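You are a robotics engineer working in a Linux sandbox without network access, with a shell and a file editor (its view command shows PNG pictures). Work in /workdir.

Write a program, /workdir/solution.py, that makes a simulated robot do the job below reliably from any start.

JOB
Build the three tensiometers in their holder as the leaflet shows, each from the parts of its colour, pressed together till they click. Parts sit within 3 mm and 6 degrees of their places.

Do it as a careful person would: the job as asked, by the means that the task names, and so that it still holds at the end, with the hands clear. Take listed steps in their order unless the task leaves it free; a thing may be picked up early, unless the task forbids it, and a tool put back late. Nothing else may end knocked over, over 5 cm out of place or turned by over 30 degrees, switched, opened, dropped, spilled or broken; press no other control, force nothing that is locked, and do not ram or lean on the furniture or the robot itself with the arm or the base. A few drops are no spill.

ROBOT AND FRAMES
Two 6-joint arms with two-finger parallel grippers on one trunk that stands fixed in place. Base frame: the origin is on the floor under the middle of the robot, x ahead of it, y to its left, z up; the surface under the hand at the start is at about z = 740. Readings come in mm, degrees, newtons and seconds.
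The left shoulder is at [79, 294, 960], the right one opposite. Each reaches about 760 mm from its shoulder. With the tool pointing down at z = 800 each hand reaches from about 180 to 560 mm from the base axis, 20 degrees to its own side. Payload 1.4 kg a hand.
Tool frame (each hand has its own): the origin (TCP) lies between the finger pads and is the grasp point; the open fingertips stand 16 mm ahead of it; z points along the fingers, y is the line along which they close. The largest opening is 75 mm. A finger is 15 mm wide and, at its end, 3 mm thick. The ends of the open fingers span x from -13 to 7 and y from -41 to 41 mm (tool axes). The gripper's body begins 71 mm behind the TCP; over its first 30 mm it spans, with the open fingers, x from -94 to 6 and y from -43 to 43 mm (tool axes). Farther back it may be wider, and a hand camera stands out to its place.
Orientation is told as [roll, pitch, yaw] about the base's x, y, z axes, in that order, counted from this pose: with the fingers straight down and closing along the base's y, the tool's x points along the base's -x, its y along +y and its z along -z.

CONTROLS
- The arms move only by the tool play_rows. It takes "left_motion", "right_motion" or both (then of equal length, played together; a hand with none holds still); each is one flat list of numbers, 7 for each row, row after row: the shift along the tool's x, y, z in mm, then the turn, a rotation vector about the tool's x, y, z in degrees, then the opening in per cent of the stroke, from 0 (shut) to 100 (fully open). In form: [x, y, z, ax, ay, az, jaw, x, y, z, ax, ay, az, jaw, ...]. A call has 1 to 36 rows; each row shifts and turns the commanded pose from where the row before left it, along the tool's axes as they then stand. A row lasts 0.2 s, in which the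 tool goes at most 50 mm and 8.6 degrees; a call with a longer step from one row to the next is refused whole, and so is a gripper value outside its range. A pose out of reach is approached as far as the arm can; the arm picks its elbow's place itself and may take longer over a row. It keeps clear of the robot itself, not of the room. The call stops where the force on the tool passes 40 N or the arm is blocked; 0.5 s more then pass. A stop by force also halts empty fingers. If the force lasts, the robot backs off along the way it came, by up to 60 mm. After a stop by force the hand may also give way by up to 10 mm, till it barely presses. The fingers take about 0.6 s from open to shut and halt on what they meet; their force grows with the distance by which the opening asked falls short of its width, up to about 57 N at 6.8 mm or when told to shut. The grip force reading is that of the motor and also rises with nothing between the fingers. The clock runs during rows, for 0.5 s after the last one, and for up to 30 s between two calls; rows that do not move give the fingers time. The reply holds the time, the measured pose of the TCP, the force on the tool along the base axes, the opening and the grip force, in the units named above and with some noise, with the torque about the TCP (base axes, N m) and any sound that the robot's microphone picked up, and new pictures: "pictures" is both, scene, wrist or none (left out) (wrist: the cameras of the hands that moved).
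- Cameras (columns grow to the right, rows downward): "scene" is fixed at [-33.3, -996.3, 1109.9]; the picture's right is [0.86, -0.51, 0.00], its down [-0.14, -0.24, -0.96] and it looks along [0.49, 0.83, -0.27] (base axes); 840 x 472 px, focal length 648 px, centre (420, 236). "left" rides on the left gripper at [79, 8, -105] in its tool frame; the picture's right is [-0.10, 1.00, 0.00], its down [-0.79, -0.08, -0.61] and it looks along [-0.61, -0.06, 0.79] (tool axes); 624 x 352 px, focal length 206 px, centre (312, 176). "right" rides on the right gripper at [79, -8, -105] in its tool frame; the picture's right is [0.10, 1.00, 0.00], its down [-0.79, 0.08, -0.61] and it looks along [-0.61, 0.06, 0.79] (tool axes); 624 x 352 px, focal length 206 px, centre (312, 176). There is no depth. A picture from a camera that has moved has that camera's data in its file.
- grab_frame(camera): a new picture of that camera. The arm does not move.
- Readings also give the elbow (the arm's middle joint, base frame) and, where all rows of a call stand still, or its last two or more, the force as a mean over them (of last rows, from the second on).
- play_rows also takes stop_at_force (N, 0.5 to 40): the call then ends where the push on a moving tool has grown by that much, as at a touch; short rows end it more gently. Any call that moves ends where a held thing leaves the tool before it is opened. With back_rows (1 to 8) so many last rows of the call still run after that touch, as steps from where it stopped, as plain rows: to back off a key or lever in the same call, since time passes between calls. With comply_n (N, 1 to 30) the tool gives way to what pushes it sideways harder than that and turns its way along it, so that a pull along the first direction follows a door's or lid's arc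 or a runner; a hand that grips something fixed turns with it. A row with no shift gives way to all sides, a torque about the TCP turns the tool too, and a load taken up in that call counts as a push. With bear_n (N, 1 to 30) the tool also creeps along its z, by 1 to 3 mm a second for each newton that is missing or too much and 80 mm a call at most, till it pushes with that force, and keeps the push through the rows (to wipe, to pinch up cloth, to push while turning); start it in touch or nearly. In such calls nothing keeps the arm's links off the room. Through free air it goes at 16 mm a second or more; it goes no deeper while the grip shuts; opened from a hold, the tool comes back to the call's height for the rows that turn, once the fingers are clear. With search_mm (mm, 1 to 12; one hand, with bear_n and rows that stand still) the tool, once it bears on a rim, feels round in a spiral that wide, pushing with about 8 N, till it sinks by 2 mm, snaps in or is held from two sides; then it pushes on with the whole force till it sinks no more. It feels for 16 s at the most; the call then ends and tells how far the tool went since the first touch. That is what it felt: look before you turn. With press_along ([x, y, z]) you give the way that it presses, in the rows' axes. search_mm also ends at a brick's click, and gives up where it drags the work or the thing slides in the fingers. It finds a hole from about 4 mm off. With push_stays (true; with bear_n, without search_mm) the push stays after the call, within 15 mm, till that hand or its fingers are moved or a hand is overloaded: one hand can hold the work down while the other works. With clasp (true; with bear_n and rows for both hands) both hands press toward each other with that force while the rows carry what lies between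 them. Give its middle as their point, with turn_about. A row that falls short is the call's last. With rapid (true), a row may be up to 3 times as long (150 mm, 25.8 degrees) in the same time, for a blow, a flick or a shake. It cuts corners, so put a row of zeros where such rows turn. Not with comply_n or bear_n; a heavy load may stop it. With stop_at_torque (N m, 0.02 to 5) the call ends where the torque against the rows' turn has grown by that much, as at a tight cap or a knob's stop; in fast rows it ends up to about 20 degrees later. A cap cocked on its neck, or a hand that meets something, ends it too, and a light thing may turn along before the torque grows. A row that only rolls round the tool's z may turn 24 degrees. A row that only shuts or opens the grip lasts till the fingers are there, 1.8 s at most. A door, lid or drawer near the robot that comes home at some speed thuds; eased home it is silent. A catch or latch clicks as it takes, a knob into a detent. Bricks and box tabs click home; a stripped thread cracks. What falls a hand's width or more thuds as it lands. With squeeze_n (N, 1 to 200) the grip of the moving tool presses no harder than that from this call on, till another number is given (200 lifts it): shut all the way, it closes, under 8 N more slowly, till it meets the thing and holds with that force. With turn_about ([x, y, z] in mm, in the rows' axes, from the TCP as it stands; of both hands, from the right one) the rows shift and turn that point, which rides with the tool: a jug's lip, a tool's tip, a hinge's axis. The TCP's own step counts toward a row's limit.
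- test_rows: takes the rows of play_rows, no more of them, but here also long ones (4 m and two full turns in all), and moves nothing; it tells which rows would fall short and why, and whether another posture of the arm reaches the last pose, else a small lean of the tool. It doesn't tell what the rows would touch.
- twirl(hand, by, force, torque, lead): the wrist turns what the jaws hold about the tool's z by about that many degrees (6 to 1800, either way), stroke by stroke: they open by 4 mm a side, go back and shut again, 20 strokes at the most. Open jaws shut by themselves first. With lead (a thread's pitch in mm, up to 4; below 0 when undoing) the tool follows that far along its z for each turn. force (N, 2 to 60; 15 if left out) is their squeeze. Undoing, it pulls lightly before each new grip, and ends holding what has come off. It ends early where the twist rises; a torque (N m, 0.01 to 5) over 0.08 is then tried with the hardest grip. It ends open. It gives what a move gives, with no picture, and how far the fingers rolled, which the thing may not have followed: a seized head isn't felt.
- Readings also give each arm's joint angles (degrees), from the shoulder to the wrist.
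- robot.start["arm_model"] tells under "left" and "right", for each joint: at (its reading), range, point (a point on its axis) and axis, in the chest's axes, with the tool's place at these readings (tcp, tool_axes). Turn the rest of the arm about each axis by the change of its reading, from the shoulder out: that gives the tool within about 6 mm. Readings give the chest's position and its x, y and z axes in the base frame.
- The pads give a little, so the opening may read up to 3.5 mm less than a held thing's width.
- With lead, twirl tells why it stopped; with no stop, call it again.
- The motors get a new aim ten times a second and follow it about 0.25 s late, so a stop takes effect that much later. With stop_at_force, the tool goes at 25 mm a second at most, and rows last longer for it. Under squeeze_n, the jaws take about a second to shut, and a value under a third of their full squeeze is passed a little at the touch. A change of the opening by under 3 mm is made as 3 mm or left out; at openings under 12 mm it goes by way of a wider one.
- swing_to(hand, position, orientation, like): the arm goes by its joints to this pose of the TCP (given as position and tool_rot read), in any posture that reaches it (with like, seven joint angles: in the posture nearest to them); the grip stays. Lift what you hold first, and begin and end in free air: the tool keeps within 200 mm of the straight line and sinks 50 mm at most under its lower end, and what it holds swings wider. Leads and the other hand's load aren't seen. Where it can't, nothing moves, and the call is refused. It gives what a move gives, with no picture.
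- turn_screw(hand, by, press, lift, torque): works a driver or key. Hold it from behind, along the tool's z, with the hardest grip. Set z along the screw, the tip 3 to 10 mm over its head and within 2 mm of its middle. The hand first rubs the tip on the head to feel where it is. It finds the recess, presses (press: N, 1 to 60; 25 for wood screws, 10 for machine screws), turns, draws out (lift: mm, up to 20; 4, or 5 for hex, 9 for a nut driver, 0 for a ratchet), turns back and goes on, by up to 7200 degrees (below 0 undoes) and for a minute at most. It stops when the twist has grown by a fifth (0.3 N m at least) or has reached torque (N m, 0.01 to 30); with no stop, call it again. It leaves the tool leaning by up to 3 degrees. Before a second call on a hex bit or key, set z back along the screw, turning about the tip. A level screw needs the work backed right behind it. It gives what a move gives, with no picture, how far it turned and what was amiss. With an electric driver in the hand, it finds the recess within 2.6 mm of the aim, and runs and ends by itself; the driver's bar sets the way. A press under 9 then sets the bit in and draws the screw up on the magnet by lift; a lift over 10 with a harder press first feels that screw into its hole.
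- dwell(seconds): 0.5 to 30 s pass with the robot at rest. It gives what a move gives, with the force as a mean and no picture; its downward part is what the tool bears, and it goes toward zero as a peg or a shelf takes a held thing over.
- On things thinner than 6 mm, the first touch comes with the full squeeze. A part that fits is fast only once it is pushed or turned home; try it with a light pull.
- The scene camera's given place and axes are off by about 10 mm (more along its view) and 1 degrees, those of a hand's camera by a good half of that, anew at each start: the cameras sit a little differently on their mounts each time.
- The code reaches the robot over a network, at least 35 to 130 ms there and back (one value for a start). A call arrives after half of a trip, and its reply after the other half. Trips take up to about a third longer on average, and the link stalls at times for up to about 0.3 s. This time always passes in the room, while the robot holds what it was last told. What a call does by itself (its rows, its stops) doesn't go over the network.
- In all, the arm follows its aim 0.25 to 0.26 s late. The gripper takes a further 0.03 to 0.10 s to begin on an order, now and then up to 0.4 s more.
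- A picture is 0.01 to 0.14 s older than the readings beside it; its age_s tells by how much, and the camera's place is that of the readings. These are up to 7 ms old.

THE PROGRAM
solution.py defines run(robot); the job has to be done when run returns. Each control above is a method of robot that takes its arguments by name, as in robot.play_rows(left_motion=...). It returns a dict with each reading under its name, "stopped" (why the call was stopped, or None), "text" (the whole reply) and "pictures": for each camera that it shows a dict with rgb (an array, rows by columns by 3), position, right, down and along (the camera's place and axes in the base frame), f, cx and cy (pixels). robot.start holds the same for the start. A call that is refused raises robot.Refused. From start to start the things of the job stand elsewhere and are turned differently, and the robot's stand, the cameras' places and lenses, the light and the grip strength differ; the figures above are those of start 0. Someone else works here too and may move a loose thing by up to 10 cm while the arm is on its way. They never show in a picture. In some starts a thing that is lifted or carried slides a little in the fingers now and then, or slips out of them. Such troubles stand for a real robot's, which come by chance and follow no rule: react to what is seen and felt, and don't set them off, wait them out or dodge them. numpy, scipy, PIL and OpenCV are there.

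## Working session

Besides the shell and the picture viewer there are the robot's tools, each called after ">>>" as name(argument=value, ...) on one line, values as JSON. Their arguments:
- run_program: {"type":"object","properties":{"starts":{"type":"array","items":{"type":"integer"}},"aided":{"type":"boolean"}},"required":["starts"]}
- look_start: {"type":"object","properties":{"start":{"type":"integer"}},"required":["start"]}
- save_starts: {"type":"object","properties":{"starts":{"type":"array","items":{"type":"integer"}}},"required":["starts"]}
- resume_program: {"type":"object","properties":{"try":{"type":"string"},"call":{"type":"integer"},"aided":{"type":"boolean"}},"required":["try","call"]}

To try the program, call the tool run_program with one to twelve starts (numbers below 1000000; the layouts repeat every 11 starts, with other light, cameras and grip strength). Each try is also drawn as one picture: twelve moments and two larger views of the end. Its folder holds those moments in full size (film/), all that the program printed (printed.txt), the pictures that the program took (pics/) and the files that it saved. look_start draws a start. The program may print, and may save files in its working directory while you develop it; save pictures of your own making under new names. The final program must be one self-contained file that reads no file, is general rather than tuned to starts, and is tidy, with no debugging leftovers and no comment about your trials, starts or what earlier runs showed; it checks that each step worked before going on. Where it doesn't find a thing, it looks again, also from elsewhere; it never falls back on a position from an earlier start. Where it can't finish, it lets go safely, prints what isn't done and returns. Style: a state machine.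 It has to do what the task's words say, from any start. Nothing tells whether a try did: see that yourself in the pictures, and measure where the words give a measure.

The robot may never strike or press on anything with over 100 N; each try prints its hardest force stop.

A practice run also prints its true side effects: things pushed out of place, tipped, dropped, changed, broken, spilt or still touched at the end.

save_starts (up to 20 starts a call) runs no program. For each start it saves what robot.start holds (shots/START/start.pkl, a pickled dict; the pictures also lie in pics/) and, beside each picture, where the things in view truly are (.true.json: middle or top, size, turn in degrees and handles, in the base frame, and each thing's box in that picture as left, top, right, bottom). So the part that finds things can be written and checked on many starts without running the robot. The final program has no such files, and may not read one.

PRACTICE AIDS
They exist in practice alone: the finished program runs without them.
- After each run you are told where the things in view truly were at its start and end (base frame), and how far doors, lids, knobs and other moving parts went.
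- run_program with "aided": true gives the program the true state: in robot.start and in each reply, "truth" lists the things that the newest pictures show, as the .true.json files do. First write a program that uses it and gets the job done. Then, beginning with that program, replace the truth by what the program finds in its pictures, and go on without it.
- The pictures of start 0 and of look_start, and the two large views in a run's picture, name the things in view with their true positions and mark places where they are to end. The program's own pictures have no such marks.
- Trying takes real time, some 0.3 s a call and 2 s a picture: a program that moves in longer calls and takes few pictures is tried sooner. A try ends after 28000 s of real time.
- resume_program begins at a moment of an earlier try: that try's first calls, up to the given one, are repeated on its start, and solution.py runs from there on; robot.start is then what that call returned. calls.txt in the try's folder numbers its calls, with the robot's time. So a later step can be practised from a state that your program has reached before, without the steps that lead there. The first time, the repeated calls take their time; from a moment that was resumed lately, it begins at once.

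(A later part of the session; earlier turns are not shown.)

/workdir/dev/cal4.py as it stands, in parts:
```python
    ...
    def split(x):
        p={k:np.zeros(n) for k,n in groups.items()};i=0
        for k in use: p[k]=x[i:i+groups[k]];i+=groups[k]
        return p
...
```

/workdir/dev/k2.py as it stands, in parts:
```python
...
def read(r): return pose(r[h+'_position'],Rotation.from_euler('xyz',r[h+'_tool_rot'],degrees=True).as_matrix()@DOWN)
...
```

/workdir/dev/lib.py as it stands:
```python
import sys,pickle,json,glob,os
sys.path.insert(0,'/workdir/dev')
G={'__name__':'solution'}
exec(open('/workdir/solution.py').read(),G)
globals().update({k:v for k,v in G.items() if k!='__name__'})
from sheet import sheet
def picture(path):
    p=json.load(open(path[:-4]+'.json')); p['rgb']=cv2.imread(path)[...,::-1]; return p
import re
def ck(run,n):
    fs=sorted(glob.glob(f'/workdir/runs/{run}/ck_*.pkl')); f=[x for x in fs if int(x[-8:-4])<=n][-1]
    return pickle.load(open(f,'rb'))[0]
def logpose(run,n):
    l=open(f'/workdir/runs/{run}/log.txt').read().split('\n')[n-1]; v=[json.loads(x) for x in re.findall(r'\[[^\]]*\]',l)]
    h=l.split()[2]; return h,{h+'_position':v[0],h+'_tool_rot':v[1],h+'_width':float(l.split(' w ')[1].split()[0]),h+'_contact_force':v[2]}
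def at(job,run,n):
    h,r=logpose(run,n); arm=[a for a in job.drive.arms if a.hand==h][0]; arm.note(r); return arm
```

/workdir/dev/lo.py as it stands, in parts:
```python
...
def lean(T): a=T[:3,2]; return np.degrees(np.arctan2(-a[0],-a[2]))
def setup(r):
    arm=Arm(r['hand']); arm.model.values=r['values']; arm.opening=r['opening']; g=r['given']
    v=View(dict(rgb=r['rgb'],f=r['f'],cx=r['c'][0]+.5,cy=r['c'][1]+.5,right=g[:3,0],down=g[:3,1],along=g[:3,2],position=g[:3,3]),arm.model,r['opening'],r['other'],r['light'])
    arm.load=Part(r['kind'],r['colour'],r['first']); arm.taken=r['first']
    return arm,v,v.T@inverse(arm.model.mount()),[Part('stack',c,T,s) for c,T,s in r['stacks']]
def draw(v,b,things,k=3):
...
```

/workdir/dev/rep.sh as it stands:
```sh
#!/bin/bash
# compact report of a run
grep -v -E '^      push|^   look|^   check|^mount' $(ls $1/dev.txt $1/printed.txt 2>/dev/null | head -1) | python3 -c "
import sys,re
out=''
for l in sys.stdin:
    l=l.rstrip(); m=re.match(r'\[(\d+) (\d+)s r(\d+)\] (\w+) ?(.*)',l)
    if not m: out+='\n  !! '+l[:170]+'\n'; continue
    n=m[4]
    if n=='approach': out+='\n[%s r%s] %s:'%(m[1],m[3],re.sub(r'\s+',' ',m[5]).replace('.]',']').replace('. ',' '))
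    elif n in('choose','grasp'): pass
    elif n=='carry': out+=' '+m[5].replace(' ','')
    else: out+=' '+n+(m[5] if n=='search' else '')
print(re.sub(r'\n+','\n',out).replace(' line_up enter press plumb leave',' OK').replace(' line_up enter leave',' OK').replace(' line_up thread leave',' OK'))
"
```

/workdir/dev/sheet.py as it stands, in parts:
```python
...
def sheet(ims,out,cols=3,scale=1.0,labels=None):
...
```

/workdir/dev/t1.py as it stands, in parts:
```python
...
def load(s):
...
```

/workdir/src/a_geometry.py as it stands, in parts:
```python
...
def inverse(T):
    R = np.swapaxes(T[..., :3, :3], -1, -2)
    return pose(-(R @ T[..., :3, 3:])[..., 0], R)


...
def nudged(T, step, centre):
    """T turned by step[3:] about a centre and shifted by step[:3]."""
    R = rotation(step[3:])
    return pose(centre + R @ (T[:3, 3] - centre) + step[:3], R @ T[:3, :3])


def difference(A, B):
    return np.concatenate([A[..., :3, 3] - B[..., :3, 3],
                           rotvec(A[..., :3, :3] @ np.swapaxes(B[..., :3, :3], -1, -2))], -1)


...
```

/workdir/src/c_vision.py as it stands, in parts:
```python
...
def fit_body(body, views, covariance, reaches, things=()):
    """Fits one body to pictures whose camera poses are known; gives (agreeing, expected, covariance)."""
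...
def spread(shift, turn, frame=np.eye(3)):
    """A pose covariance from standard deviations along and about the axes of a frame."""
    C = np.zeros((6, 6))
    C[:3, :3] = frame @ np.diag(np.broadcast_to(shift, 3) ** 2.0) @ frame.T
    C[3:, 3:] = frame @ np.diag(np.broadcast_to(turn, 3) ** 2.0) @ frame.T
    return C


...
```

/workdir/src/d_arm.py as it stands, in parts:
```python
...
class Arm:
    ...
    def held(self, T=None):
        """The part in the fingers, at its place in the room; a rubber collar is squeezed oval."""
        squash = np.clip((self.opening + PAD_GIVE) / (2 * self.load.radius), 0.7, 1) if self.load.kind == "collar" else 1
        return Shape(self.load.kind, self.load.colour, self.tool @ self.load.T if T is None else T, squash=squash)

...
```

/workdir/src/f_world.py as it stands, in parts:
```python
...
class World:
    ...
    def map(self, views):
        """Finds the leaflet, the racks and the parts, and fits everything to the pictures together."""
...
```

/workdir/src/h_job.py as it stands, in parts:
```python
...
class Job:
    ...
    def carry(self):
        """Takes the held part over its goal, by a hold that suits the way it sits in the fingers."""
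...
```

```bash
cd /workdir; python - <<'E'
import sys,cv2; sys.path.insert(0,'/workdir/dev'); from sheet import sheet
run='036_start48'; ns=[50,55,57,58,61,62,63,65,66]
sheet([cv2.imread(f'/workdir/runs/{run}/L{n:03d}.jpg')[200:620,400:860,::-1] for n in ns],'/workdir/v/s.png',cols=3,scale=0.9,labels=ns)
E
sed -n 290,316p runs/036_start48/log.txt | cut -c1-150; sed -n 1,12p runs/036_start48/dev.txt | cut -c1-160
```

```text
290 623.8 right 2 [504.7, -206.8, 1001.4] [1.6, -33.3, 10.9] w 39.6 g 5.6 F [-3.2, -0.7, -3.4]  
291 630.2 right 29 [512.3, -204.1, 985.4] [2.2, -35.7, 10.6] w 40.1 g 8.3 F [2.7, 0.6, 5.2]  
292 631.5 right 3 [512.0, -204.7, 983.9] [2.2, -35.9, 10.6] w 40.3 g 8.9 F [2.6, 0.8, 10.3]  
293 633.5 right 7 [497.8, -208.5, 998.8] [1.8, -31.4, 10.8] w 40.3 g 8.9 F [-3.7, -0.2, -1.6]  
294 634.7 right 3 [497.1, -208.6, 1023.6] [1.7, -31.5, 10.8] w 40.3 g 8.7 F [-6.1, -1.0, -4.6]  
295 636.8 right 7 [506.0, -199.9, 1021.2] [3.8, -31.4, -20.3] w 40.3 g 8.6 F [-3.6, -1.4, -2.7]  
296 637.8 right 2 [506.0, -199.9, 1021.3] [3.8, -31.4, -20.3] w 40.3 g 8.7 F [-2.5, -2.2, -2.9]  
297 640.0 right 4 [504.3, -199.8, 998.3] [3.9, -31.5, -20.3] w 40.3 g 9.0 F [4.4, 1.6, 1.7]  
298 641.0 right 2 [504.7, -199.7, 999.7] [4.4, -32.2, -20.5] w 40.3 g 8.8 F [-0.3, 0.4, -1.5]  
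299 642.0 right 2 [504.7, -199.7, 999.8] [4.4, -32.2, -20.5] w 40.3 g 9.7 F [-1.1, 0.1, -1.5]  
300 649.1 right 28 [510.6, -198.3, 982.2] [4.7, -35.4, -21.2] w 40.3 g 5.3 F [-0.1, 1.9, 6.6]  
301 650.3 right 3 [510.3, -197.3, 979.5] [4.7, -35.3, -21.4] w 40.6 g 5.4 F [-0.1, 0.6, 11.9]  
302 652.3 right 7 [499.9, -199.4, 993.8] [2.6, -32.4, -20.0] w 40.3 g 5.8 F [-3.7, -0.3, -2.0]  
303 653.5 right 3 [499.3, -199.2, 1018.7] [2.6, -32.4, -20.0] w 40.3 g 5.3 F [-4.9, -0.1, -2.6]  
304 657.2 right 15 [506.3, -211.3, 1021.7] [-1.6, -35.2, 42.6] w 40.3 g 5.5 F [-0.2, -0.5, 2.0]  
305 658.2 right 2 [506.3, -211.3, 1021.7] [-1.6, -35.2, 42.6] w 40.3 g 5.7 F [0.4, -0.2, 0.4]  
306 660.3 right 4 [506.0, -213.4, 1001.6] [-1.3, -33.9, 42.4] w 40.3 g 5.4 F [1.8, 0.8, 2.4]  
307 661.3 right 2 [506.6, -213.6, 1001.9] [-1.6, -33.7, 42.5] w 40.3 g 5.3 F [-4.0, -0.2, -2.0]  
308 662.3 right 2 [506.6, -213.6, 1002.0] [-1.6, -33.8, 42.5] w 40.3 g 5.4 F [-3.7, 0.2, -1.2]  
309 663.9 right 2 [502.8, -215.6, 999.7] [-1.7, -33.8, 42.5] w 40.3 g 5.7 F [4.4, 0.8, 1.8]  
310 664.9 right 2 [502.9, -215.8, 1000.0] [-1.4, -34.2, 42.6] w 40.3 g 5.3 F [0.2, 0.2, -2.7]  
311 665.9 right 2 [504.1, -216.3, 1001.4] [-1.6, -34.4, 42.6] w 40.3 g 5.3 F [-2.5, -0.1, -1.2]  
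312 672.2 right 28 [512.9, -212.0, 984.0] [-3.0, -36.8, 43.8] w 40.3 g 5.5 F [2.4, 0.2, 6.2]  
313 673.4 right 3 [508.5, -213.8, 980.2] [-2.6, -35.9, 43.6] w 40.6 g 5.6 F [-1.1, 0.3, 7.8]  
314 674.6 right 3 [509.0, -213.5, 970.7] [-2.7, -36.1, 43.8] w 40.6 g 5.6 F [0.8, -0.2, 10.5]  
315 676.9 right 7 [501.7, -216.7, 937.7] [-1.5, -34.0, 43.0] w 37.7 g 4.7 F [-6.0, 0.3, -2.4]  stopped in row 7 (right hand): the held thing left the 
316 678.3 right 4 [501.0, -216.7, 937.5] [-1.4, -33.8, 42.8] w 38.2 g 6.5 F [-3.1, -0.6, -1.3]  
[0 0s r0] survey 
mount 0.9385964912280702 [-3.1 -1.9 -0.2  0.5  0.   0.2]
mount 0.8903508771929824 [-2.8 -3.2 -1.8  0.3 -0.2  0.3]
[32 93s r186] choose 
[32 93s r188] approach drip collar at [ 604. -108.  746.] t0 right lean 45 h13 cost 1.0 open 56 -> [ 299. -634.  746.] t0
   look 1 target [39 42] c [ 603.2 -108.3  745.4] t0.2
   look 2 target None c [ 602.6 -108.4  745.3] t0.2
[37 134s r206] choose 
[37 134s r206] search ['drip collar']
   look 3
   look 4
[42 150s r218] choose 
```

View /workdir/v/s.png

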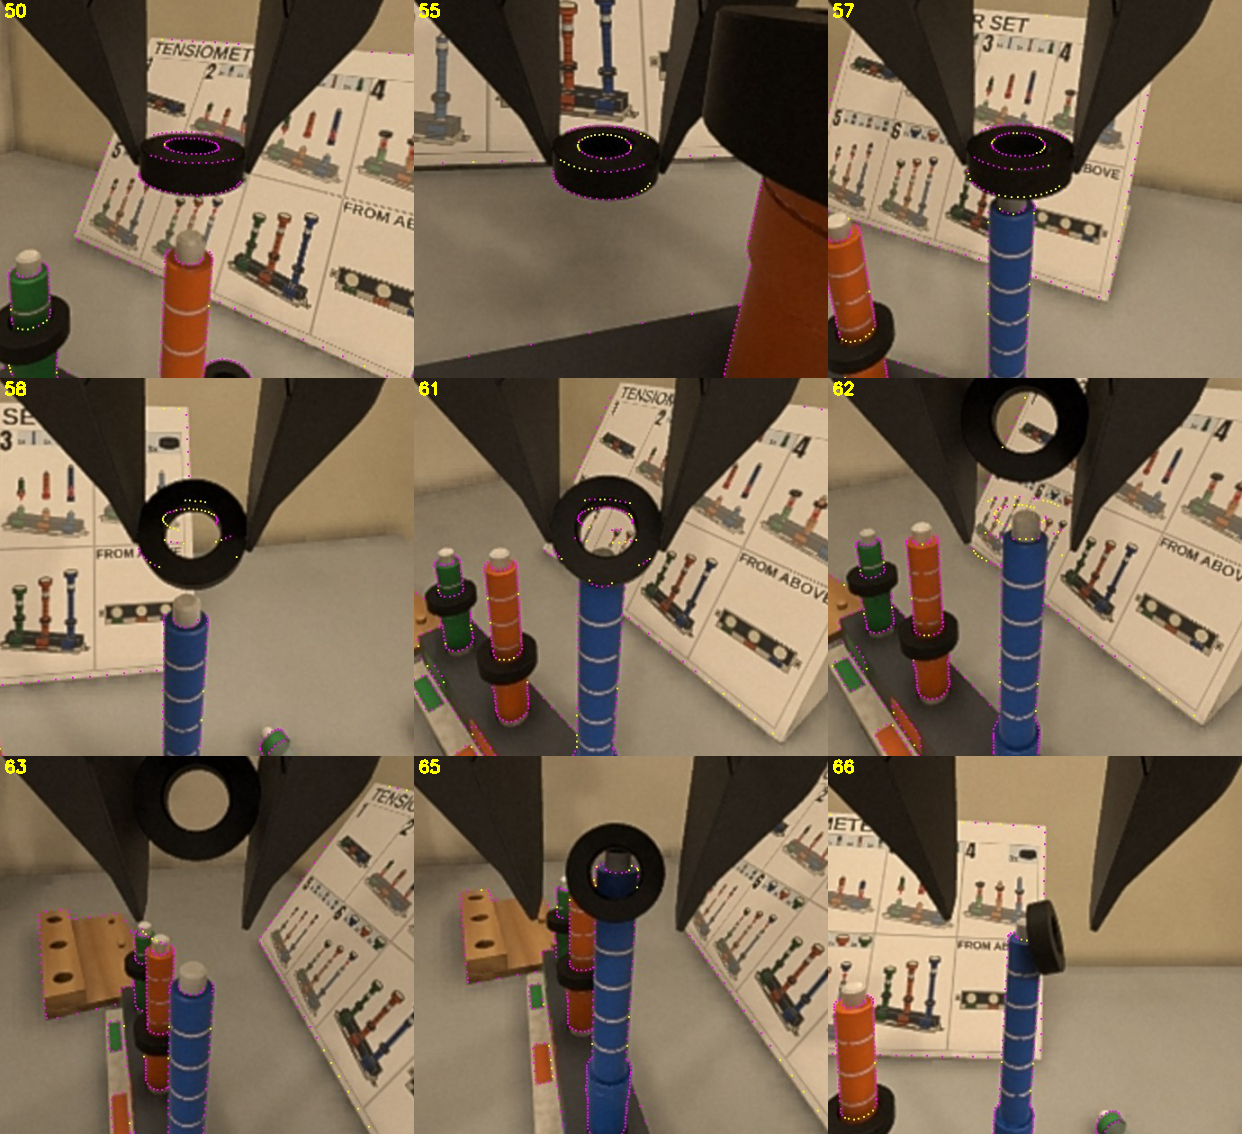

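```bash
cd /workdir; for r in runs/029_* runs/032_* runs/035_* runs/036_*; do echo $r $(dev/rep.sh $r | grep -c "collar at") $(dev/rep.sh $r | grep "collar at" | grep -o "thread try_again" | wc -l); done; for r in runs/032_* runs/036_*; do f=$(ls $r/dev.txt $r/printed.txt 2>/dev/null | head -1); grep -A1 "\] thread" $f | grep push | awk -v r=$r '{print r, $0}' | cut -c6-100; done; cat dev/lo.py; cat dev/l3.py | head -40
```

```text
runs/029_start33 4 0
runs/029_start35 3 0
runs/029_start37 3 0
runs/029_start38 3 1
runs/032_start39 3 0
runs/032_start40 5 0
runs/032_start41 3 0
runs/032_start42 4 0
runs/032_start43 4 0
runs/035_start39 0 0
runs/036_start44 7 0
runs/036_start45 4 1
runs/036_start46 3 0
runs/036_start47 3 0
runs/036_start48 4 2
runs/036_start49 2 0
032_start39       push 22.8 0N h 24.5 [ 1.1 -0.3 -0.1  0.2 -0.3  0. ] [-2. -1. -1.]  
032_start39       push 63.9 0N h 66.2 [ 0.5 -0.5 -0.  -0.1 -0.1 -0.1] [0. 0. 1.]  
032_start39       push 109.6 0N h 103.9 [-6.7  0.4  0.2 -0.1  1.7  0.1] [4. 0. 0.]  
032_start40       push 23.9 0N h 24.9 [-0.2 -1.   0.  -0.1  0.1  0. ] [1. 0. 2.]  
032_start40       push 62.6 0N h 65.1 [-0.2 -0.  -0.   0.  -0.1  0. ] [ 0. -2.  1.]  
032_start40       push 107.6 0N h 105.1 [-2.6 -0.4  0.1 -0.   0.6 -0.1] [ 1. -1.  1.]  
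032_start41       push 28.8 0N h 26.9 [-1.3  1.1  0.1  0.5  0.4  0.1] [ 4. -2.  1.]  
032_start41       push 60.7 0N h 63.3 [ 0.4 -0.1 -0.   0.2 -0.3 -0. ] [1. 0. 2.]  
032_start41       push 103.0 0N h 103.0 [ 0.1  0.2  0.  -0.1 -0.  -0. ] [3. 1. 2.]  
032_start42       push 22.6 0N h 24.3 [-0.3  0.4 -0.   0.  -0.   0. ] [2. 1. 2.]  
032_start42       push 69.7 0N h 65.8 [-4.2 -1.3  0.1 -0.5  1.4 -0. ] [1. 1. 2.]  
032_start42       push 103.1 0N h 103.5 [-0.1  0.4  0.   0.1  0.1  0.1] [2. 0. 2.]  
032_start43       push 20.3 0N h 22.7 [ 0.9 -0.2 -0.1 -0.2 -0.2 -0. ] [ 3. -3.  2.]  
032_start43       push 63.9 0N h 65.2 [-0.8 -0.5 -0.   0.2 -0.2 -0.1] [1. 1. 1.]  
032_start43       push 99.9 0N h 100.0 [ 0.3 -1.3  0.  -0.   0.   0. ] [5. 1. 2.]  
036_start44       push 21.5 0N h 23.1 [ 0.3 -0.1 -0.  -0.   0.  -0.1] [ 2.  1. -0.]   
036_start44       push 63.3 0N h 63.1 [-0.7  0.2  0.   0.   0.  -0. ] [2. 1. 1.]   
036_start44       push 100.4 0N h 102.0 [ 0.7 -0.3 -0.   0.3 -0.2  0.1] [-1.  1.  1.]   
036_start45       push 23.4 0N h 25.6 [-0.1 -0.6 -0.   0.  -0.1 -0. ] [ 0. -0.  1.]   
036_start45       push 61.8 0N h 61.9 [ 0.5 -0.2 -0.   0.2 -0.1 -0. ] [2. 3. 1.]   
036_start45       push 110.4 0N h 110.8 [ 1.3  0.7 -0.1  0.2 -0.6  0. ] [1. 0. 5.]   
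036_start45       push 101.6 0N h 102.8 [ 0.9  0.1  0.   0.2 -0.2  0. ] [ 1. -2.  1.]   
036_start46       push 22.1 0N h 22.9 [-0.  -1.3 -0.  -0.1 -0.1 -0.2] [ 6.  3. -0.]   
036_start46       push 60.8 0N h 62.3 [ 0.8 -0.2 -0.   0.3 -0.2 -0.1] [ 2.  1. -0.]   
036_start46       push 101.9 0N h 102.6 [ 0.7  0.5 -0.   0.2 -0.2 -0. ] [4. 0. 1.]   
036_start47       push 22.5 0N h 25.5 [ 0.1  0.8 -0.   0.1 -0.  -0.1] [-1.  1.  1.]   
036_start47       push 63.7 0N h 64.9 [-0.7  0.5  0.   0.   0.   0.1] [1. 0. 1.]   
036_start47       push 101.5 0N h 103.5 [ 0.8 -0.8  0.  -0.2  0.1  0. ] [-1. -0.  0.]   
036_start48       push 24.6 0N h 25.8 [0.4 0.  0.  0.  0.  0. ] [-0.  0.  0.]   
036_start48       push 63.5 0N h 63.7 [-0.1 -0.5 -0.  -0.  -0.  -0.2] [-5. -2. -1.]   
036_start48       push 109.8 0N h 116.2 [ 7.2  1.9 -0.4  0.9 -2.4 -0. ] [ 3.  1. 10.]   
036_start48       push 110.3 0N h 115.7 [ 5.9  1.6 -0.3  0.  -1.8 -0.2] [-0.  1. 12.]   
036_start48       push 110.5 0N h 114.9 [ 4.5  1.8 -0.2  0.6 -1.6  0. ] [-1.  0.  8.]   
036_start48       push 104.6 0N h 102.7 [-0.6 -0.1  0.  -0.1  0.3 -0.1] [ 3. -1.  0.]   
036_start49       push 22.0 0N h 23.7 [ 0.3 -0.2 -0.   0.1 -0.3  0. ] [-0.  0.  1.]   
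036_start49       push 63.0 0N h 65.1 [-0.5 -0.4 -0.   0.1 -0.1  0. ] [1. 1. 1.]   
exec(open('/workdir/dev/lib.py').read())
def records(pat='029_*'):
    seqs=[]
    for run in sorted(glob.glob('/workdir/runs/'+pat)):
        last=None
        for f in sorted(glob.glob(run+'/load_*.pkl')):
            r=pickle.load(open(f,'rb')); r['run']=run.split('/')[-1]
            if not np.isfinite(r['given']).all() or not np.isfinite(r['result']).all(): continue
            if last is None or not np.allclose(last['first'],r['first']): seqs.append([])
            seqs[-1].append(r); last=r
    return seqs
def lean(T): a=T[:3,2]; return np.degrees(np.arctan2(-a[0],-a[2]))
def setup(r):
    arm=Arm(r['hand']); arm.model.values=r['values']; arm.opening=r['opening']; g=r['given']
    v=View(dict(rgb=r['rgb'],f=r['f'],cx=r['c'][0]+.5,cy=r['c'][1]+.5,right=g[:3,0],down=g[:3,1],along=g[:3,2],position=g[:3,3]),arm.model,r['opening'],r['other'],r['light'])
    arm.load=Part(r['kind'],r['colour'],r['first']); arm.taken=r['first']
    return arm,v,v.T@inverse(arm.model.mount()),[Part('stack',c,T,s) for c,T,s in r['stacks']]
def draw(v,b,things,k=3):
    im=cv2.resize(np.clip((v.rgb/255)**.7*255,0,255).astype(np.uint8),None,fx=k,fy=k,interpolation=cv2.INTER_CUBIC)
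    s=Sighting.of(v,b,things,2)
    if s:
        for u,e in zip(v.project(carry(b.T,s.points))[0],s.errors()):
            x,y=np.rint((u+.5)*k-.5).astype(int); im[y:y+2,x:x+2]=(255,0,255) if abs(e)<1 else (255,255,0)
    u=v.project(b.centre)[0]*k; x,y=int(u[0]),int(max(u[1],200))
    return im[y-200:y+200,x-106:x+106][::-1,::-1]
exec(open('/workdir/dev/lo.py').read())
S=records(); ims=[];lab=[]; want=sys.argv[1:]
for s in S:
    out=''
    for r in s[:6]:
        arm,v,tool,st=setup(r); h=arm.held(tool@r['first']); b=Shape(h.kind,h.colour,h.T,squash=h.scale[1])
        a,e,_=fit_body(b,[v],spread([1,.4,1],[.7,2,.7],tool[:3,:3]),(3,2,2),st)
        d=difference(inverse(tool)@b.T,r['first'])
        out+=' %d:%d/%d %.1f,%.1f,%.0f'%(r['n'],a,e,d[0],d[2],d[4])
        if '%s:%d'%(r['run'][-2:],r['n']) in want: ims.append(draw(v,b,st)); lab.append('%s:%d'%(r['run'][-2:],r['n']))
    if not want: print(r['run'][-2:],r['kind'][:3],'%.0f'%lean(r['first']),out)
if ims: sheet(ims,'/workdir/v/s.png',cols=6,labels=lab)
```

```bash
cd /workdir; sed -n 200,390p src/c_vision.py
```

```text
    def __init__(self, view, body, points, uv, normals, surfaces, reach):
        offset, found = view.locate_any(uv, normals, reach) if surfaces[0] == ANY else view.locate(uv, normals, surfaces, reach)
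        self.view, self.body, self.expected, self.surfaces = view, body, len(points), surfaces[found]
        self.points, self.normals = points[found], normals[found]
        self.uv = (uv + offset[:, None] * normals)[found]

    @classmethod
    def of(cls, view, body, things, reach):
        centre, depth = view.project(body.centre)
        if depth < 20 or (np.abs(centre - view.c) > view.c + 2.5 * view.f * body.size / depth).any():
            return None
        local = carry(inverse(body.T), view.eye)
        points, directions, surfaces = map(np.concatenate, zip(*body.edges(local, 2.5 * depth / view.f)))
        points = points * body.scale
        world = carry(body.T, points)
        uv, depth = view.project(world)
        ok = view.shows(uv) & (depth > 25)
        if ok.sum() < 5:
            return None
        points, uv, depth, surfaces = points[ok], uv[ok], depth[ok], surfaces[ok]
        n = view.normals(world[ok], directions[ok] @ body.T[:3, :3].T)
        probes = np.vstack([uv + k * n for k in (0, -0.3, 0.3, -2, 2)])
        t, met = cast_all([body] + view.in_front(body, things), view.eye, view.rays(probes))
        t, met = t.reshape(5, -1), met.reshape(5, -1)
        inner = met == surfaces
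        dark = np.isin(met[1:3], (BLACK, HOLE, DARK)).all(0) & (surfaces == DARK)
        marked = np.isin(met[1:3], tuple(COLOURS)).any(0) & (surfaces == DARK)
        border = (inner[1] != inner[2]) & (inner[1] == inner[3]) & (inner[2] == inner[4]) & ~dark & ~marked
        ok = ((np.maximum(t[1], t[2]) > depth - 2.5) & (t[0] > depth - 4) & (np.abs(t[1:3] - depth).min(0) < 8)
              & (border | (surfaces == ANY)))
        if ok.sum() < 5:
            return None
        n[np.where(surfaces == ANY, t[4] < t[3], inner[2])] *= -1
        return cls(view, body, points[ok], uv[ok], n[ok], surfaces[ok], reach)

    def errors(self):
        return ((self.view.project(carry(self.body.T, self.points))[0] - self.uv) * self.normals).sum(1)

    def agreeing(self):
        return int((np.abs(self.errors()) < 1.0).sum())

    def equations(self, centre, reach):
        """Normal equations for a shift of the body and a turn of it about the centre."""
        view, n = self.view, self.normals
        world = carry(self.body.T, self.points)
        P = (world - view.eye) @ view.T[:3, :3]
        slope = np.c_[n, -(n * P[:, :2]).sum(1) / P[:, 2]] * (view.f / P[:, 2:]) @ view.T[:3, :3].T
        J = np.c_[slope, np.radians(np.cross(world - centre, slope)), np.ones(len(n)), n]
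        r = self.errors()
        scale = self.NOISE + 0.3 * max(reach - 2, 0)
        w = 1 / (scale ** 2 + 0.6 * r ** 2) / max(1.0, len(r) / self.ENOUGH / (1 + self.body.size // 100 * 2))
        H, g = J.T @ (J * w[:, None]), J.T @ (r * w)
        K = H[:6, 6:] @ np.linalg.inv(H[6:, 6:] + np.diag(np.array([self.BIAS, self.SHIFT, self.SHIFT]) ** -2))
        return H[:6, :6] - K @ H[6:, :6], g[:6] - K @ g[6:]


def fit_body(body, views, covariance, reaches, things=()):
    """Fits one body to pictures whose camera poses are known; gives (agreeing, expected, covariance)."""
    prior, moved, seen = np.linalg.inv(covariance), np.zeros(6), []
    H = prior
    for reach in reaches:
        seen = [s for s in (Sighting.of(v, body, things, reach) for v in views) if s]
        for _ in range(2):
            terms = [s.equations(body.centre, reach) for s in seen]
            H = prior + sum(t[0] for t in terms)
            step = -np.linalg.solve(H, prior @ moved + sum(t[1] for t in terms))
            body.move(step)
            moved += step
    return sum(s.agreeing() for s in seen), sum(s.expected for s in seen), np.linalg.inv(H)


def spread(shift, turn, frame=np.eye(3)):
    """A pose covariance from standard deviations along and about the axes of a frame."""
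    C = np.zeros((6, 6))
    C[:3, :3] = frame @ np.diag(np.broadcast_to(shift, 3) ** 2.0) @ frame.T
    C[3:, 3:] = frame @ np.diag(np.broadcast_to(turn, 3) ** 2.0) @ frame.T
    return C


def fit_mount(rig, views):
    """Finds how a hand's camera sits on it from the outline of the fingers; gives values and covariance."""
    rows = [(*line_samples(*finger_points([a, b], side, views[0].opening), 2.5, DARK), np.full(1, side * outward))
            for side in (1, -1) for a, b, outward in FINGER_EDGES]
    points, directions, surfaces = (np.concatenate([r[k] for r in rows]) for k in range(3))
    outward = np.concatenate([np.repeat(r[3], len(r[0])) for r in rows])
    sigma = rig.SPREAD[rig.MOUNT]
    fingers, best = Body(None), (-1, None, None)

    def sight(view, reach):
        view.T, view.hidden[:] = np.eye(4), 0
        world = carry(fingers.T, points)
        n = view.normals(world, directions @ fingers.T[:3, :3].T)
        n *= np.sign(np.where(outward == 0, -n[:, 1], n[:, 0] * outward))[:, None]
        return Sighting(view, fingers, points, view.project(world)[0], n, surfaces, reach)

    for start in grid([-5, 0, 5], [-6, 0, 6], [-9, 0, 9]):
        values = np.r_[start, 0, 0, 0]
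        for reach in (8, 5, 3, 2, 2):
            fingers.T = inverse(rig.given_mount @ pose(values[:3], rotation(values[3:])))
            seen = [sight(v, reach) for v in views]
            terms = [s.equations(np.zeros(3), reach) for s in seen]
            H = np.diag(sigma ** -2) + sum(t[0] for t in terms) / len(views)
            values = values - np.linalg.solve(H, values / sigma ** 2 - sum(t[1] for t in terms) / len(views))
        share = sum(s.agreeing() for s in seen) / sum(s.expected for s in seen)
        if share > best[0]:
            best = (share, values, np.linalg.inv(H))
    print('mount', best[0], best[1])  #DEV
    return best[1:]


class Estimator:
    """Joint Gaussian estimate of the rigs' errors and of the poses of the bodies on the bench."""

    def __init__(self, rigs):
        self.items, self.P = [], np.zeros((0, 0))
        for rig in rigs:
            self.put(rig, np.diag(rig.SPREAD ** 2))

    @property
    def bodies(self):
        return [item for item in self.items if isinstance(item, Body)]

    def span(self, item):
        sizes = [6 if isinstance(i, Body) else len(i.values) for i in self.items]
        k = self.items.index(item)
        return np.arange(sum(sizes[:k]), sum(sizes[:k + 1]))

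    def drop(self, item):
        if item in self.items:
            gone = self.span(item)
            self.P = np.delete(np.delete(self.P, gone, 0), gone, 1)
            self.items.remove(item)

    def put(self, item, covariance):
        self.drop(item)
        self.items.append(item)
        n = len(self.P)
        self.P = np.pad(self.P, (0, len(covariance)))
        self.P[n:, n:] = covariance

    def loosen(self, item, covariance):
        self.P[np.ix_(self.span(item), self.span(item))] += covariance

    def update(self, views, reaches, things=(), commit=True, matches=None):
        """Adjusts everything to some pictures; gives each body's (agreeing, expected) edge counts."""
        n = len(self.P)
        prior = np.diag(np.concatenate([np.zeros(n)] + [v.rig.PLAY ** -2 for v in views]))
        prior[:n, :n] = np.linalg.inv(self.P)
        spans = {item: self.span(item) for item in self.items}
        moved, H, seen = np.concatenate([np.zeros(n)] + [v.play for v in views]), prior, []
        for reach in reaches:
            seen = matches or [[s for s in (Sighting.of(v, b, [*self.bodies, *things], reach) for b in self.bodies) if s]
                               for v in views]
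            for _ in range(2):
                H, g = prior.copy(), prior @ moved
                for k, view in enumerate(views):
                    self.gather(view, seen[k], reach, spans, n + 6 * k + np.arange(6), H, g)
                step = -np.linalg.solve(H, g)
                moved += step
                for item, span in spans.items():
                    item.move(step[span])
                for k, view in enumerate(views):
                    view.play = moved[n + 6 * k:n + 6 * k + 6].copy()
                    view.place()
        if commit:
            self.P = np.linalg.inv(H)[:n, :n]
            self.P = (self.P + self.P.T) / 2
        counts = {}
        for s in itertools.chain(*seen):
            counts[s.body] = counts.get(s.body, 0) + np.array([s.agreeing(), s.expected])
        return counts

    @staticmethod
    def gather(view, sightings, reach, spans, play_span, H, g):
        rig, m = view.rig, len(view.rig.values)
        probe = 1e-3 * np.eye(m + 6)
        camera = difference(rig.camera(view, rig.values + probe[:, :m], view.play + probe[:, m:]), view.T).T / 1e-3
        for s in sightings:
            if (len(s.points) if reach > 2 else s.agreeing()) < 0.45 * s.expected:
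                continue
            Hs, gs = s.equations(s.body.centre, reach)
            J = -camera
            J[:3] += np.radians(np.cross(J[3:].T, s.body.centre - view.eye)).T
            J = np.c_[J, np.eye(6)]
            span = np.r_[spans[rig], play_span, spans[s.body]]
            H[np.ix_(span, span)] += J.T @ Hs @ J
            g[span] += J.T @ gs
```

```bash
cd /workdir; cat > dev/l4.py <<'E'
exec(open('/workdir/dev/lo.py').read())
run=sys.argv[1]; ims=[];lab=[]
for n in map(int,sys.argv[2].split(',')):
    r=pickle.load(open(f'runs/{run}/load_{n:03d}.pkl','rb'))
    arm,v,tool,st=setup(r); res=[]
    for turn in np.arange(-90,91,10):
        T=nudged(r['first'],np.r_[0,0,0,0,turn,0],arm.load.centre)
        b=arm.held(tool@T)
        a,e,_=fit_body(b,[v],spread([3,.4,3],[1.5,6,1.5],tool[:3,:3]),(7,5,3,2,2),st)
        Tb=inverse(tool)@b.T; d=np.r_[carry(Tb,b.middle)-arm.load.centre,difference(Tb,r['first'])[3:]]
        res.append((a/(e+15),a,e,turn,d,b))
    res.sort(key=lambda x:-x[0])
    print(n,'w',r['opening'],'lean %.0f'%lean(r['first']),arm.load.centre)
    for x in res[:3]: print('   %.2f %d/%d start %d'%x[:4],x[4])
    ims.append(draw(v,res[0][5],st)); lab.append(n)
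sheet(ims,'/workdir/v/s.png',cols=6,labels=lab)
E
python dev/l4.py 036_start48 50,55,56,57,58,61
```

```text
50 w 39.1 lean 38 [ 3.2  0.  14.3]
   0.83 94/98 start -10 [-0.  -0.3  0.6 -0.3  0.4  0.3]
   0.83 94/98 start 0 [ 0.  -0.3  0.5 -0.4  0.4  0.3]
   0.83 94/98 start 10 [ 0.1 -0.3  0.5 -0.4  0.4  0.2]
55 w 39.6 lean 30 [-2.8  0.  17.1]
   0.77 88/99 start 0 [ 4.4 -0.5 -1.3 -0.4 -0.9  0.2]
   0.77 90/102 start -10 [ 4.5 -0.3 -2.1 -1.1 -2.   0.7]
   0.45 49/93 start 30 [ 1.1 -0.1  0.2 -0.1 29.   0.1]
56 w 39.6 lean 30 [-2.8  0.  17.1]
   0.75 86/99 start 0 [ 3.7 -0.3 -0.2 -0.9 -0.8  0.5]
   0.74 84/99 start -10 [ 3.8 -0.4 -0.4 -0.5 -1.1  0.4]
   0.51 54/91 start 20 [-2.3 -0.  -2.3 -0.6 14.7  0.5]
57 w 39.6 lean 30 [-2.8  0.  17.1]
   0.71 82/101 start -10 [ 3.8 -0.3 -1.4 -0.8 -2.4  0.5]
   0.68 77/99 start 0 [ 3.5 -0.5 -0.2 -0.3 -1.4  0.1]
   0.43 48/96 start 10 [-1.3  0.1  3.   0.7  5.9 -0.4]
58 w 40.3 lean 30 [-2.8  0.  17.1]
   0.80 106/117 start -40 [  4.6  -0.8  -3.6  -0.9 -48.5   0.1]
   0.79 104/116 start -30 [  4.5  -0.8  -3.5  -1.  -48.4   0.1]
   0.78 102/115 start -50 [  4.1  -0.7  -3.   -0.9 -49.5   0.2]
61 w 40.3 lean 30 [-2.8  0.  17.1]
   0.80 104/115 start -50 [  3.1  -0.7  -3.4  -0.8 -55.1   0. ]
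   0.78 99/112 start -60 [  2.9  -0.6  -3.2  -0.8 -55.7   0. ]
   0.74 96/115 start -40 [  3.4  -0.4  -4.1   1.5 -52.2  -0.1]
```

View /workdir/v/s.png

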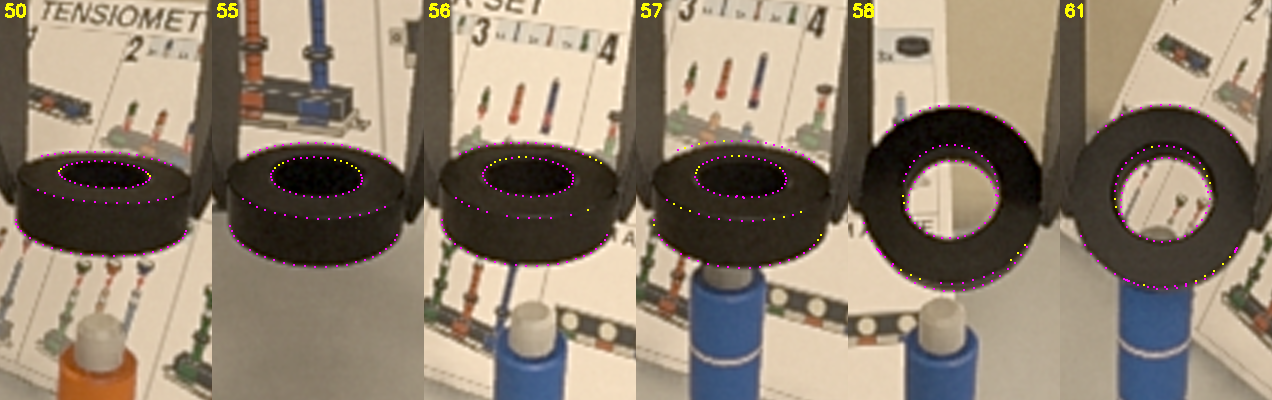

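```bash
cd /workdir; sed -n '/^def support/,$p' src/e_finding.py; grep -n "^def \|^class " src/e_finding.py src/b_bodies.py src/a_geometry.py | cut -c1-140
```

```text
def support(part, views, tellings):
    """How well a part's outline explains the pictures: its score and the most that it could score."""
    score = most = 0.0
    for view, telling in zip(views, tellings):
        drawn = view.render(part, 2)
        if drawn:
            (x0, y0, x1, y1), depth, surface = drawn
            window = np.s_[y0:y1, x0:x1]
            weight = telling[window] * (view.depth[window] > np.where(np.isfinite(depth), depth, depth.min()) - 4)
            weights, perfect = template(surface, part.colour)
            maps = np.dstack([view.maps[part.colour][window], view.maps[WHITE][window], np.ones_like(weight)])
            score += ((weights * maps).sum(2) * weight).sum()
            most += (perfect * weight).sum()
    return score, most


def floors_near(place, known):
    """Heights of the level surfaces on which a part may rest near a place."""
    boxes = [box for thing in known if isinstance(thing, (Holder, Rack)) for box in thing.solids() if box.half[0] > 6]
    return sorted({TABLE} | {round(box.T[2, 3] + box.half[2]) for box in boxes
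                             if box.distance(np.r_[place[:2], box.T[2, 3]]) < 25})


def guesses_near(seed, floors, part, views, images):
    """The best resting poses of a part round a place, by sliding its outline over the pictures."""
    shifts = grid(np.arange(-24, 25, 2), np.arange(-24, 25, 2), np.array(floors) - TABLE)
    found = []
    for tilt in RESTING_TILTS[part.kind]:
        for yaw in np.arange(0, 360, 20) if 0 < tilt < 180 else [0]:
            guess, total = part.resting(seed, tilt, yaw), 0.0
            for view, image in zip(views, images):
                drawn = view.render(guess, 2, clip=False)
                if drawn:
                    (x0, y0, x1, y1), _, surface = drawn
                    moved = np.clip(view.project(guess.centre + shifts)[0] - view.project(guess.centre)[0], -70, 70)
                    r = int(np.abs(moved).max()) + 1
                    size, centre = (x1 - x0 + 2 * r, y1 - y0 + 2 * r), ((x0 + x1 - 1) / 2, (y0 + y1 - 1) / 2)
                    scores = cv2.matchTemplate(cv2.getRectSubPix(image, size, centre), template(surface, part.colour)[0],
                                               cv2.TM_CCORR)
                    total = total + view.sample(scores, moved[None] + r)[0]
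            found.append((np.max(total), guess.at(shifted(guess.T, shifts[np.argmax(total)]))))
    return [guess for _, guess in sorted(found, key=lambda f: -f[0])[:2]], max(f[0] for f in found)


def settle(part, known):
    """Snaps a part onto a resting pose that it is close to; gives the uncertainty of its pose."""
    tilt = min(RESTING_TILTS[part.kind], key=lambda t: abs(t - part.tilt))
    rests = [part.resting(np.r_[part.centre[:2], z], tilt, bearing(part.axis)) for z in floors_near(part.centre, known)]
    rest = min(rests, key=lambda option: norm(option.centre - part.centre))
    if abs(tilt - part.tilt) > 7 or norm(rest.centre - part.centre) > 3.5:
        return spread(2.0, 4.0)
    part.T = rest.T
    return spread([2.0, 2.0, 0.35], [0.25, 0.25, 0.01] if tilt in (0, 180) else [1.0, 1.0, 4.0])


def refine(part, views, known):
    """Fits a guess to the edges in the pictures; gives the share of them that agree."""
    fit_body(part, views, spread(5.0, 4.0 if part.tilt < 1 else 11.0), (6, 5, 4, 3, 2), known)
    agreeing, expected, _ = fit_body(part, views, settle(part, known), (3, 2), known)
    return agreeing / (expected + 10)


def find_parts(views, bench, wanted, known):
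    """Looks for the wanted parts where their colour is not yet accounted for; gives those found."""
    xs, ys = np.arange(bench[0], min(bench[1], 850), 5.0), np.arange(bench[2], bench[3], 5.0)
    wanted, found = list(wanted), []
    for colour in sorted({part.colour for part in wanted}):
        progress = True
        while progress and any(part.colour == colour for part in wanted):
            tellings = [view.telling(colour) for view in views]
            images = [(view.maps[colour], telling) for view, telling in zip(views, tellings)]
            votes = np.max([vote(views, images, xs, ys, TABLE + z) for z in (10, 24, 55)], 0)
            kinds = {part.kind: part for part in wanted if part.colour == colour}
            seeds = list(peaks(ramp(votes, 0.35, 0.8), xs, ys, 1.8, 0.08)[:len(kinds) + 6])
            if list(kinds) == ["gauge"]:
                dials = vote(views, [(v.maps[WHITE], v.telling(WHITE)) for v in views], xs, ys, TABLE + 38)
                seeds += list(peaks(dials, xs, ys, 3.0, 0.2)[:4])
            matches = [m for seed in seeds for m in matches_near(seed, kinds.values(), views, tellings, known + found)]
            progress = False
            for _, part in sorted(matches, key=lambda match: -match[0]):
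                sought = [p for p in wanted if (p.kind, p.colour) == (part.kind, colour)]
                score, most = support(part, views, [view.telling(colour) for view in views])
                if sought and score > 0.35 * most + 30 and not any(overlap(part, other) for other in found):
                    wanted.remove(sought[0])
                    found.append(part)
                    progress = True
                    for view in views:
                        view.paint([part])
    return found


def matches_near(seed, kinds, views, tellings, known):
    """Scored poses of those kinds of part that fit the pictures near a place."""
    colour, around = next(iter(kinds)).colour, seed + grid([-15, 0, 15], [-15, 0, 15], [12, 45])
    worth = [view.read_at(telling, around, 12)[0].mean() / norm(view.eye - seed) ** 2
             for view, telling in zip(views, tellings)]
    order = [k for k in np.argsort(worth)[::-1][:7] if worth[k] > 0]
    views, tellings = [views[k] for k in order], [tellings[k] for k in order]
    images = [evidence(v, colour, v.project(seed + 20 * UP)[1], t) for v, t in zip(views[:4], tellings)]
    options = [guesses_near(seed, floors_near(seed, known), part, views, images) for part in kinds] if views else []
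    matches = []
    for guesses, score in options:
        if score < max(20, 0.7 * max(option[1] for option in options)):
            continue
        flipped = guesses[0].at(pose(2 * guesses[0].centre - guesses[0].T[:3, 3], guesses[0].T[:3, :3] @ DOWN))
        for part in guesses + [flipped] * (60 < flipped.tilt < 120):
            share = refine(part, views, known)
            score, most = support(part, views, tellings)
            if share > 0.35 and score > 0.35 * most:
                matches.append((score * (0.5 + share), part))
    return matches


def overlap(part, other):
    return min(solid.distance(part.centre[None])[0] for solid in other.solids()) < 0.4 * min(part.radius, part.length / 2)
src/e_finding.py:10:def mark_blobs(view, colour):
src/e_finding.py:17:def sight_holder(view):
src/e_finding.py:37:def vote(views, images, xs, ys, z):
src/e_finding.py:46:def peaks(votes, xs, ys, blur, least):
src/e_finding.py:53:def find_racks(views, bench, known):
src/e_finding.py:76:def find_leaflet(views, bench, known):
src/e_finding.py:98:def template(surface, colour):
src/e_finding.py:106:def evidence(view, colour, depth, telling):
src/e_finding.py:111:def support(part, views, tellings):
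src/e_finding.py:127:def floors_near(place, known):
src/e_finding.py:134:def guesses_near(seed, floors, part, views, images):
src/e_finding.py:155:def settle(part, known):
src/e_finding.py:166:def refine(part, views, known):
src/e_finding.py:173:def find_parts(views, bench, wanted, known):
src/e_finding.py:202:def matches_near(seed, kinds, views, tellings, known):
src/e_finding.py:224:def overlap(part, other):
src/b_bodies.py:17:def profile(kind, c):
src/b_bodies.py:31:def seat_height(kind, colour):
src/b_bodies.py:39:def stack_profile(top, colour):
src/b_bodies.py:50:class Box:
src/b_bodies.py:71:class Cylinder:
src/b_bodies.py:85:def cast_all(things, eye, rays):
src/b_bodies.py:95:def line_samples(a, b, step, surface):
src/b_bodies.py:103:def circle_samples(centre, radius, step, surface):
src/b_bodies.py:110:def loop_samples(corners, step, surface):
src/b_bodies.py:114:def box_samples(low, high, step, surface):
src/b_bodies.py:121:class Body:
src/b_bodies.py:148:class Part(Body):
src/b_bodies.py:246:class Shape(Part):
src/b_bodies.py:258:class Holder(Body):
src/b_bodies.py:297:class Rack(Body):
src/b_bodies.py:317:class Leaflet(Body):
src/b_bodies.py:342:def finger_points(points, side, opening):
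src/a_geometry.py:24:def norm(v):
src/a_geometry.py:28:def unit(v):
src/a_geometry.py:33:def ramp(x, low, high):
src/a_geometry.py:37:def rotation(vector):
src/a_geometry.py:41:def rotvec(R):
src/a_geometry.py:45:def about(axis, angle):
src/a_geometry.py:57:def pose(position, R=np.eye(3)):
src/a_geometry.py:64:def inverse(T):
src/a_geometry.py:69:def carry(T, points):
src/a_geometry.py:75:def shifted(T, shift):
src/a_geometry.py:79:def nudged(T, step, centre):
src/a_geometry.py:85:def difference(A, B):
src/a_geometry.py:90:def along(origin, axis):
src/a_geometry.py:97:def angle(a, b):
src/a_geometry.py:101:def turn_onto(a, b):
src/a_geometry.py:105:def heading(yaw):
src/a_geometry.py:109:def bearing(v):
src/a_geometry.py:113:def tool_pose(position, yaw, tilt):
src/a_geometry.py:118:def grid(*axes):
src/a_geometry.py:122:def between(A, B, step, turn):
src/a_geometry.py:140:def links(q):
src/a_geometry.py:151:def joint_angles(T, leeway=0.0):
src/a_geometry.py:172:def joint_room(q):
src/a_geometry.py:179:class ArmModel:
```

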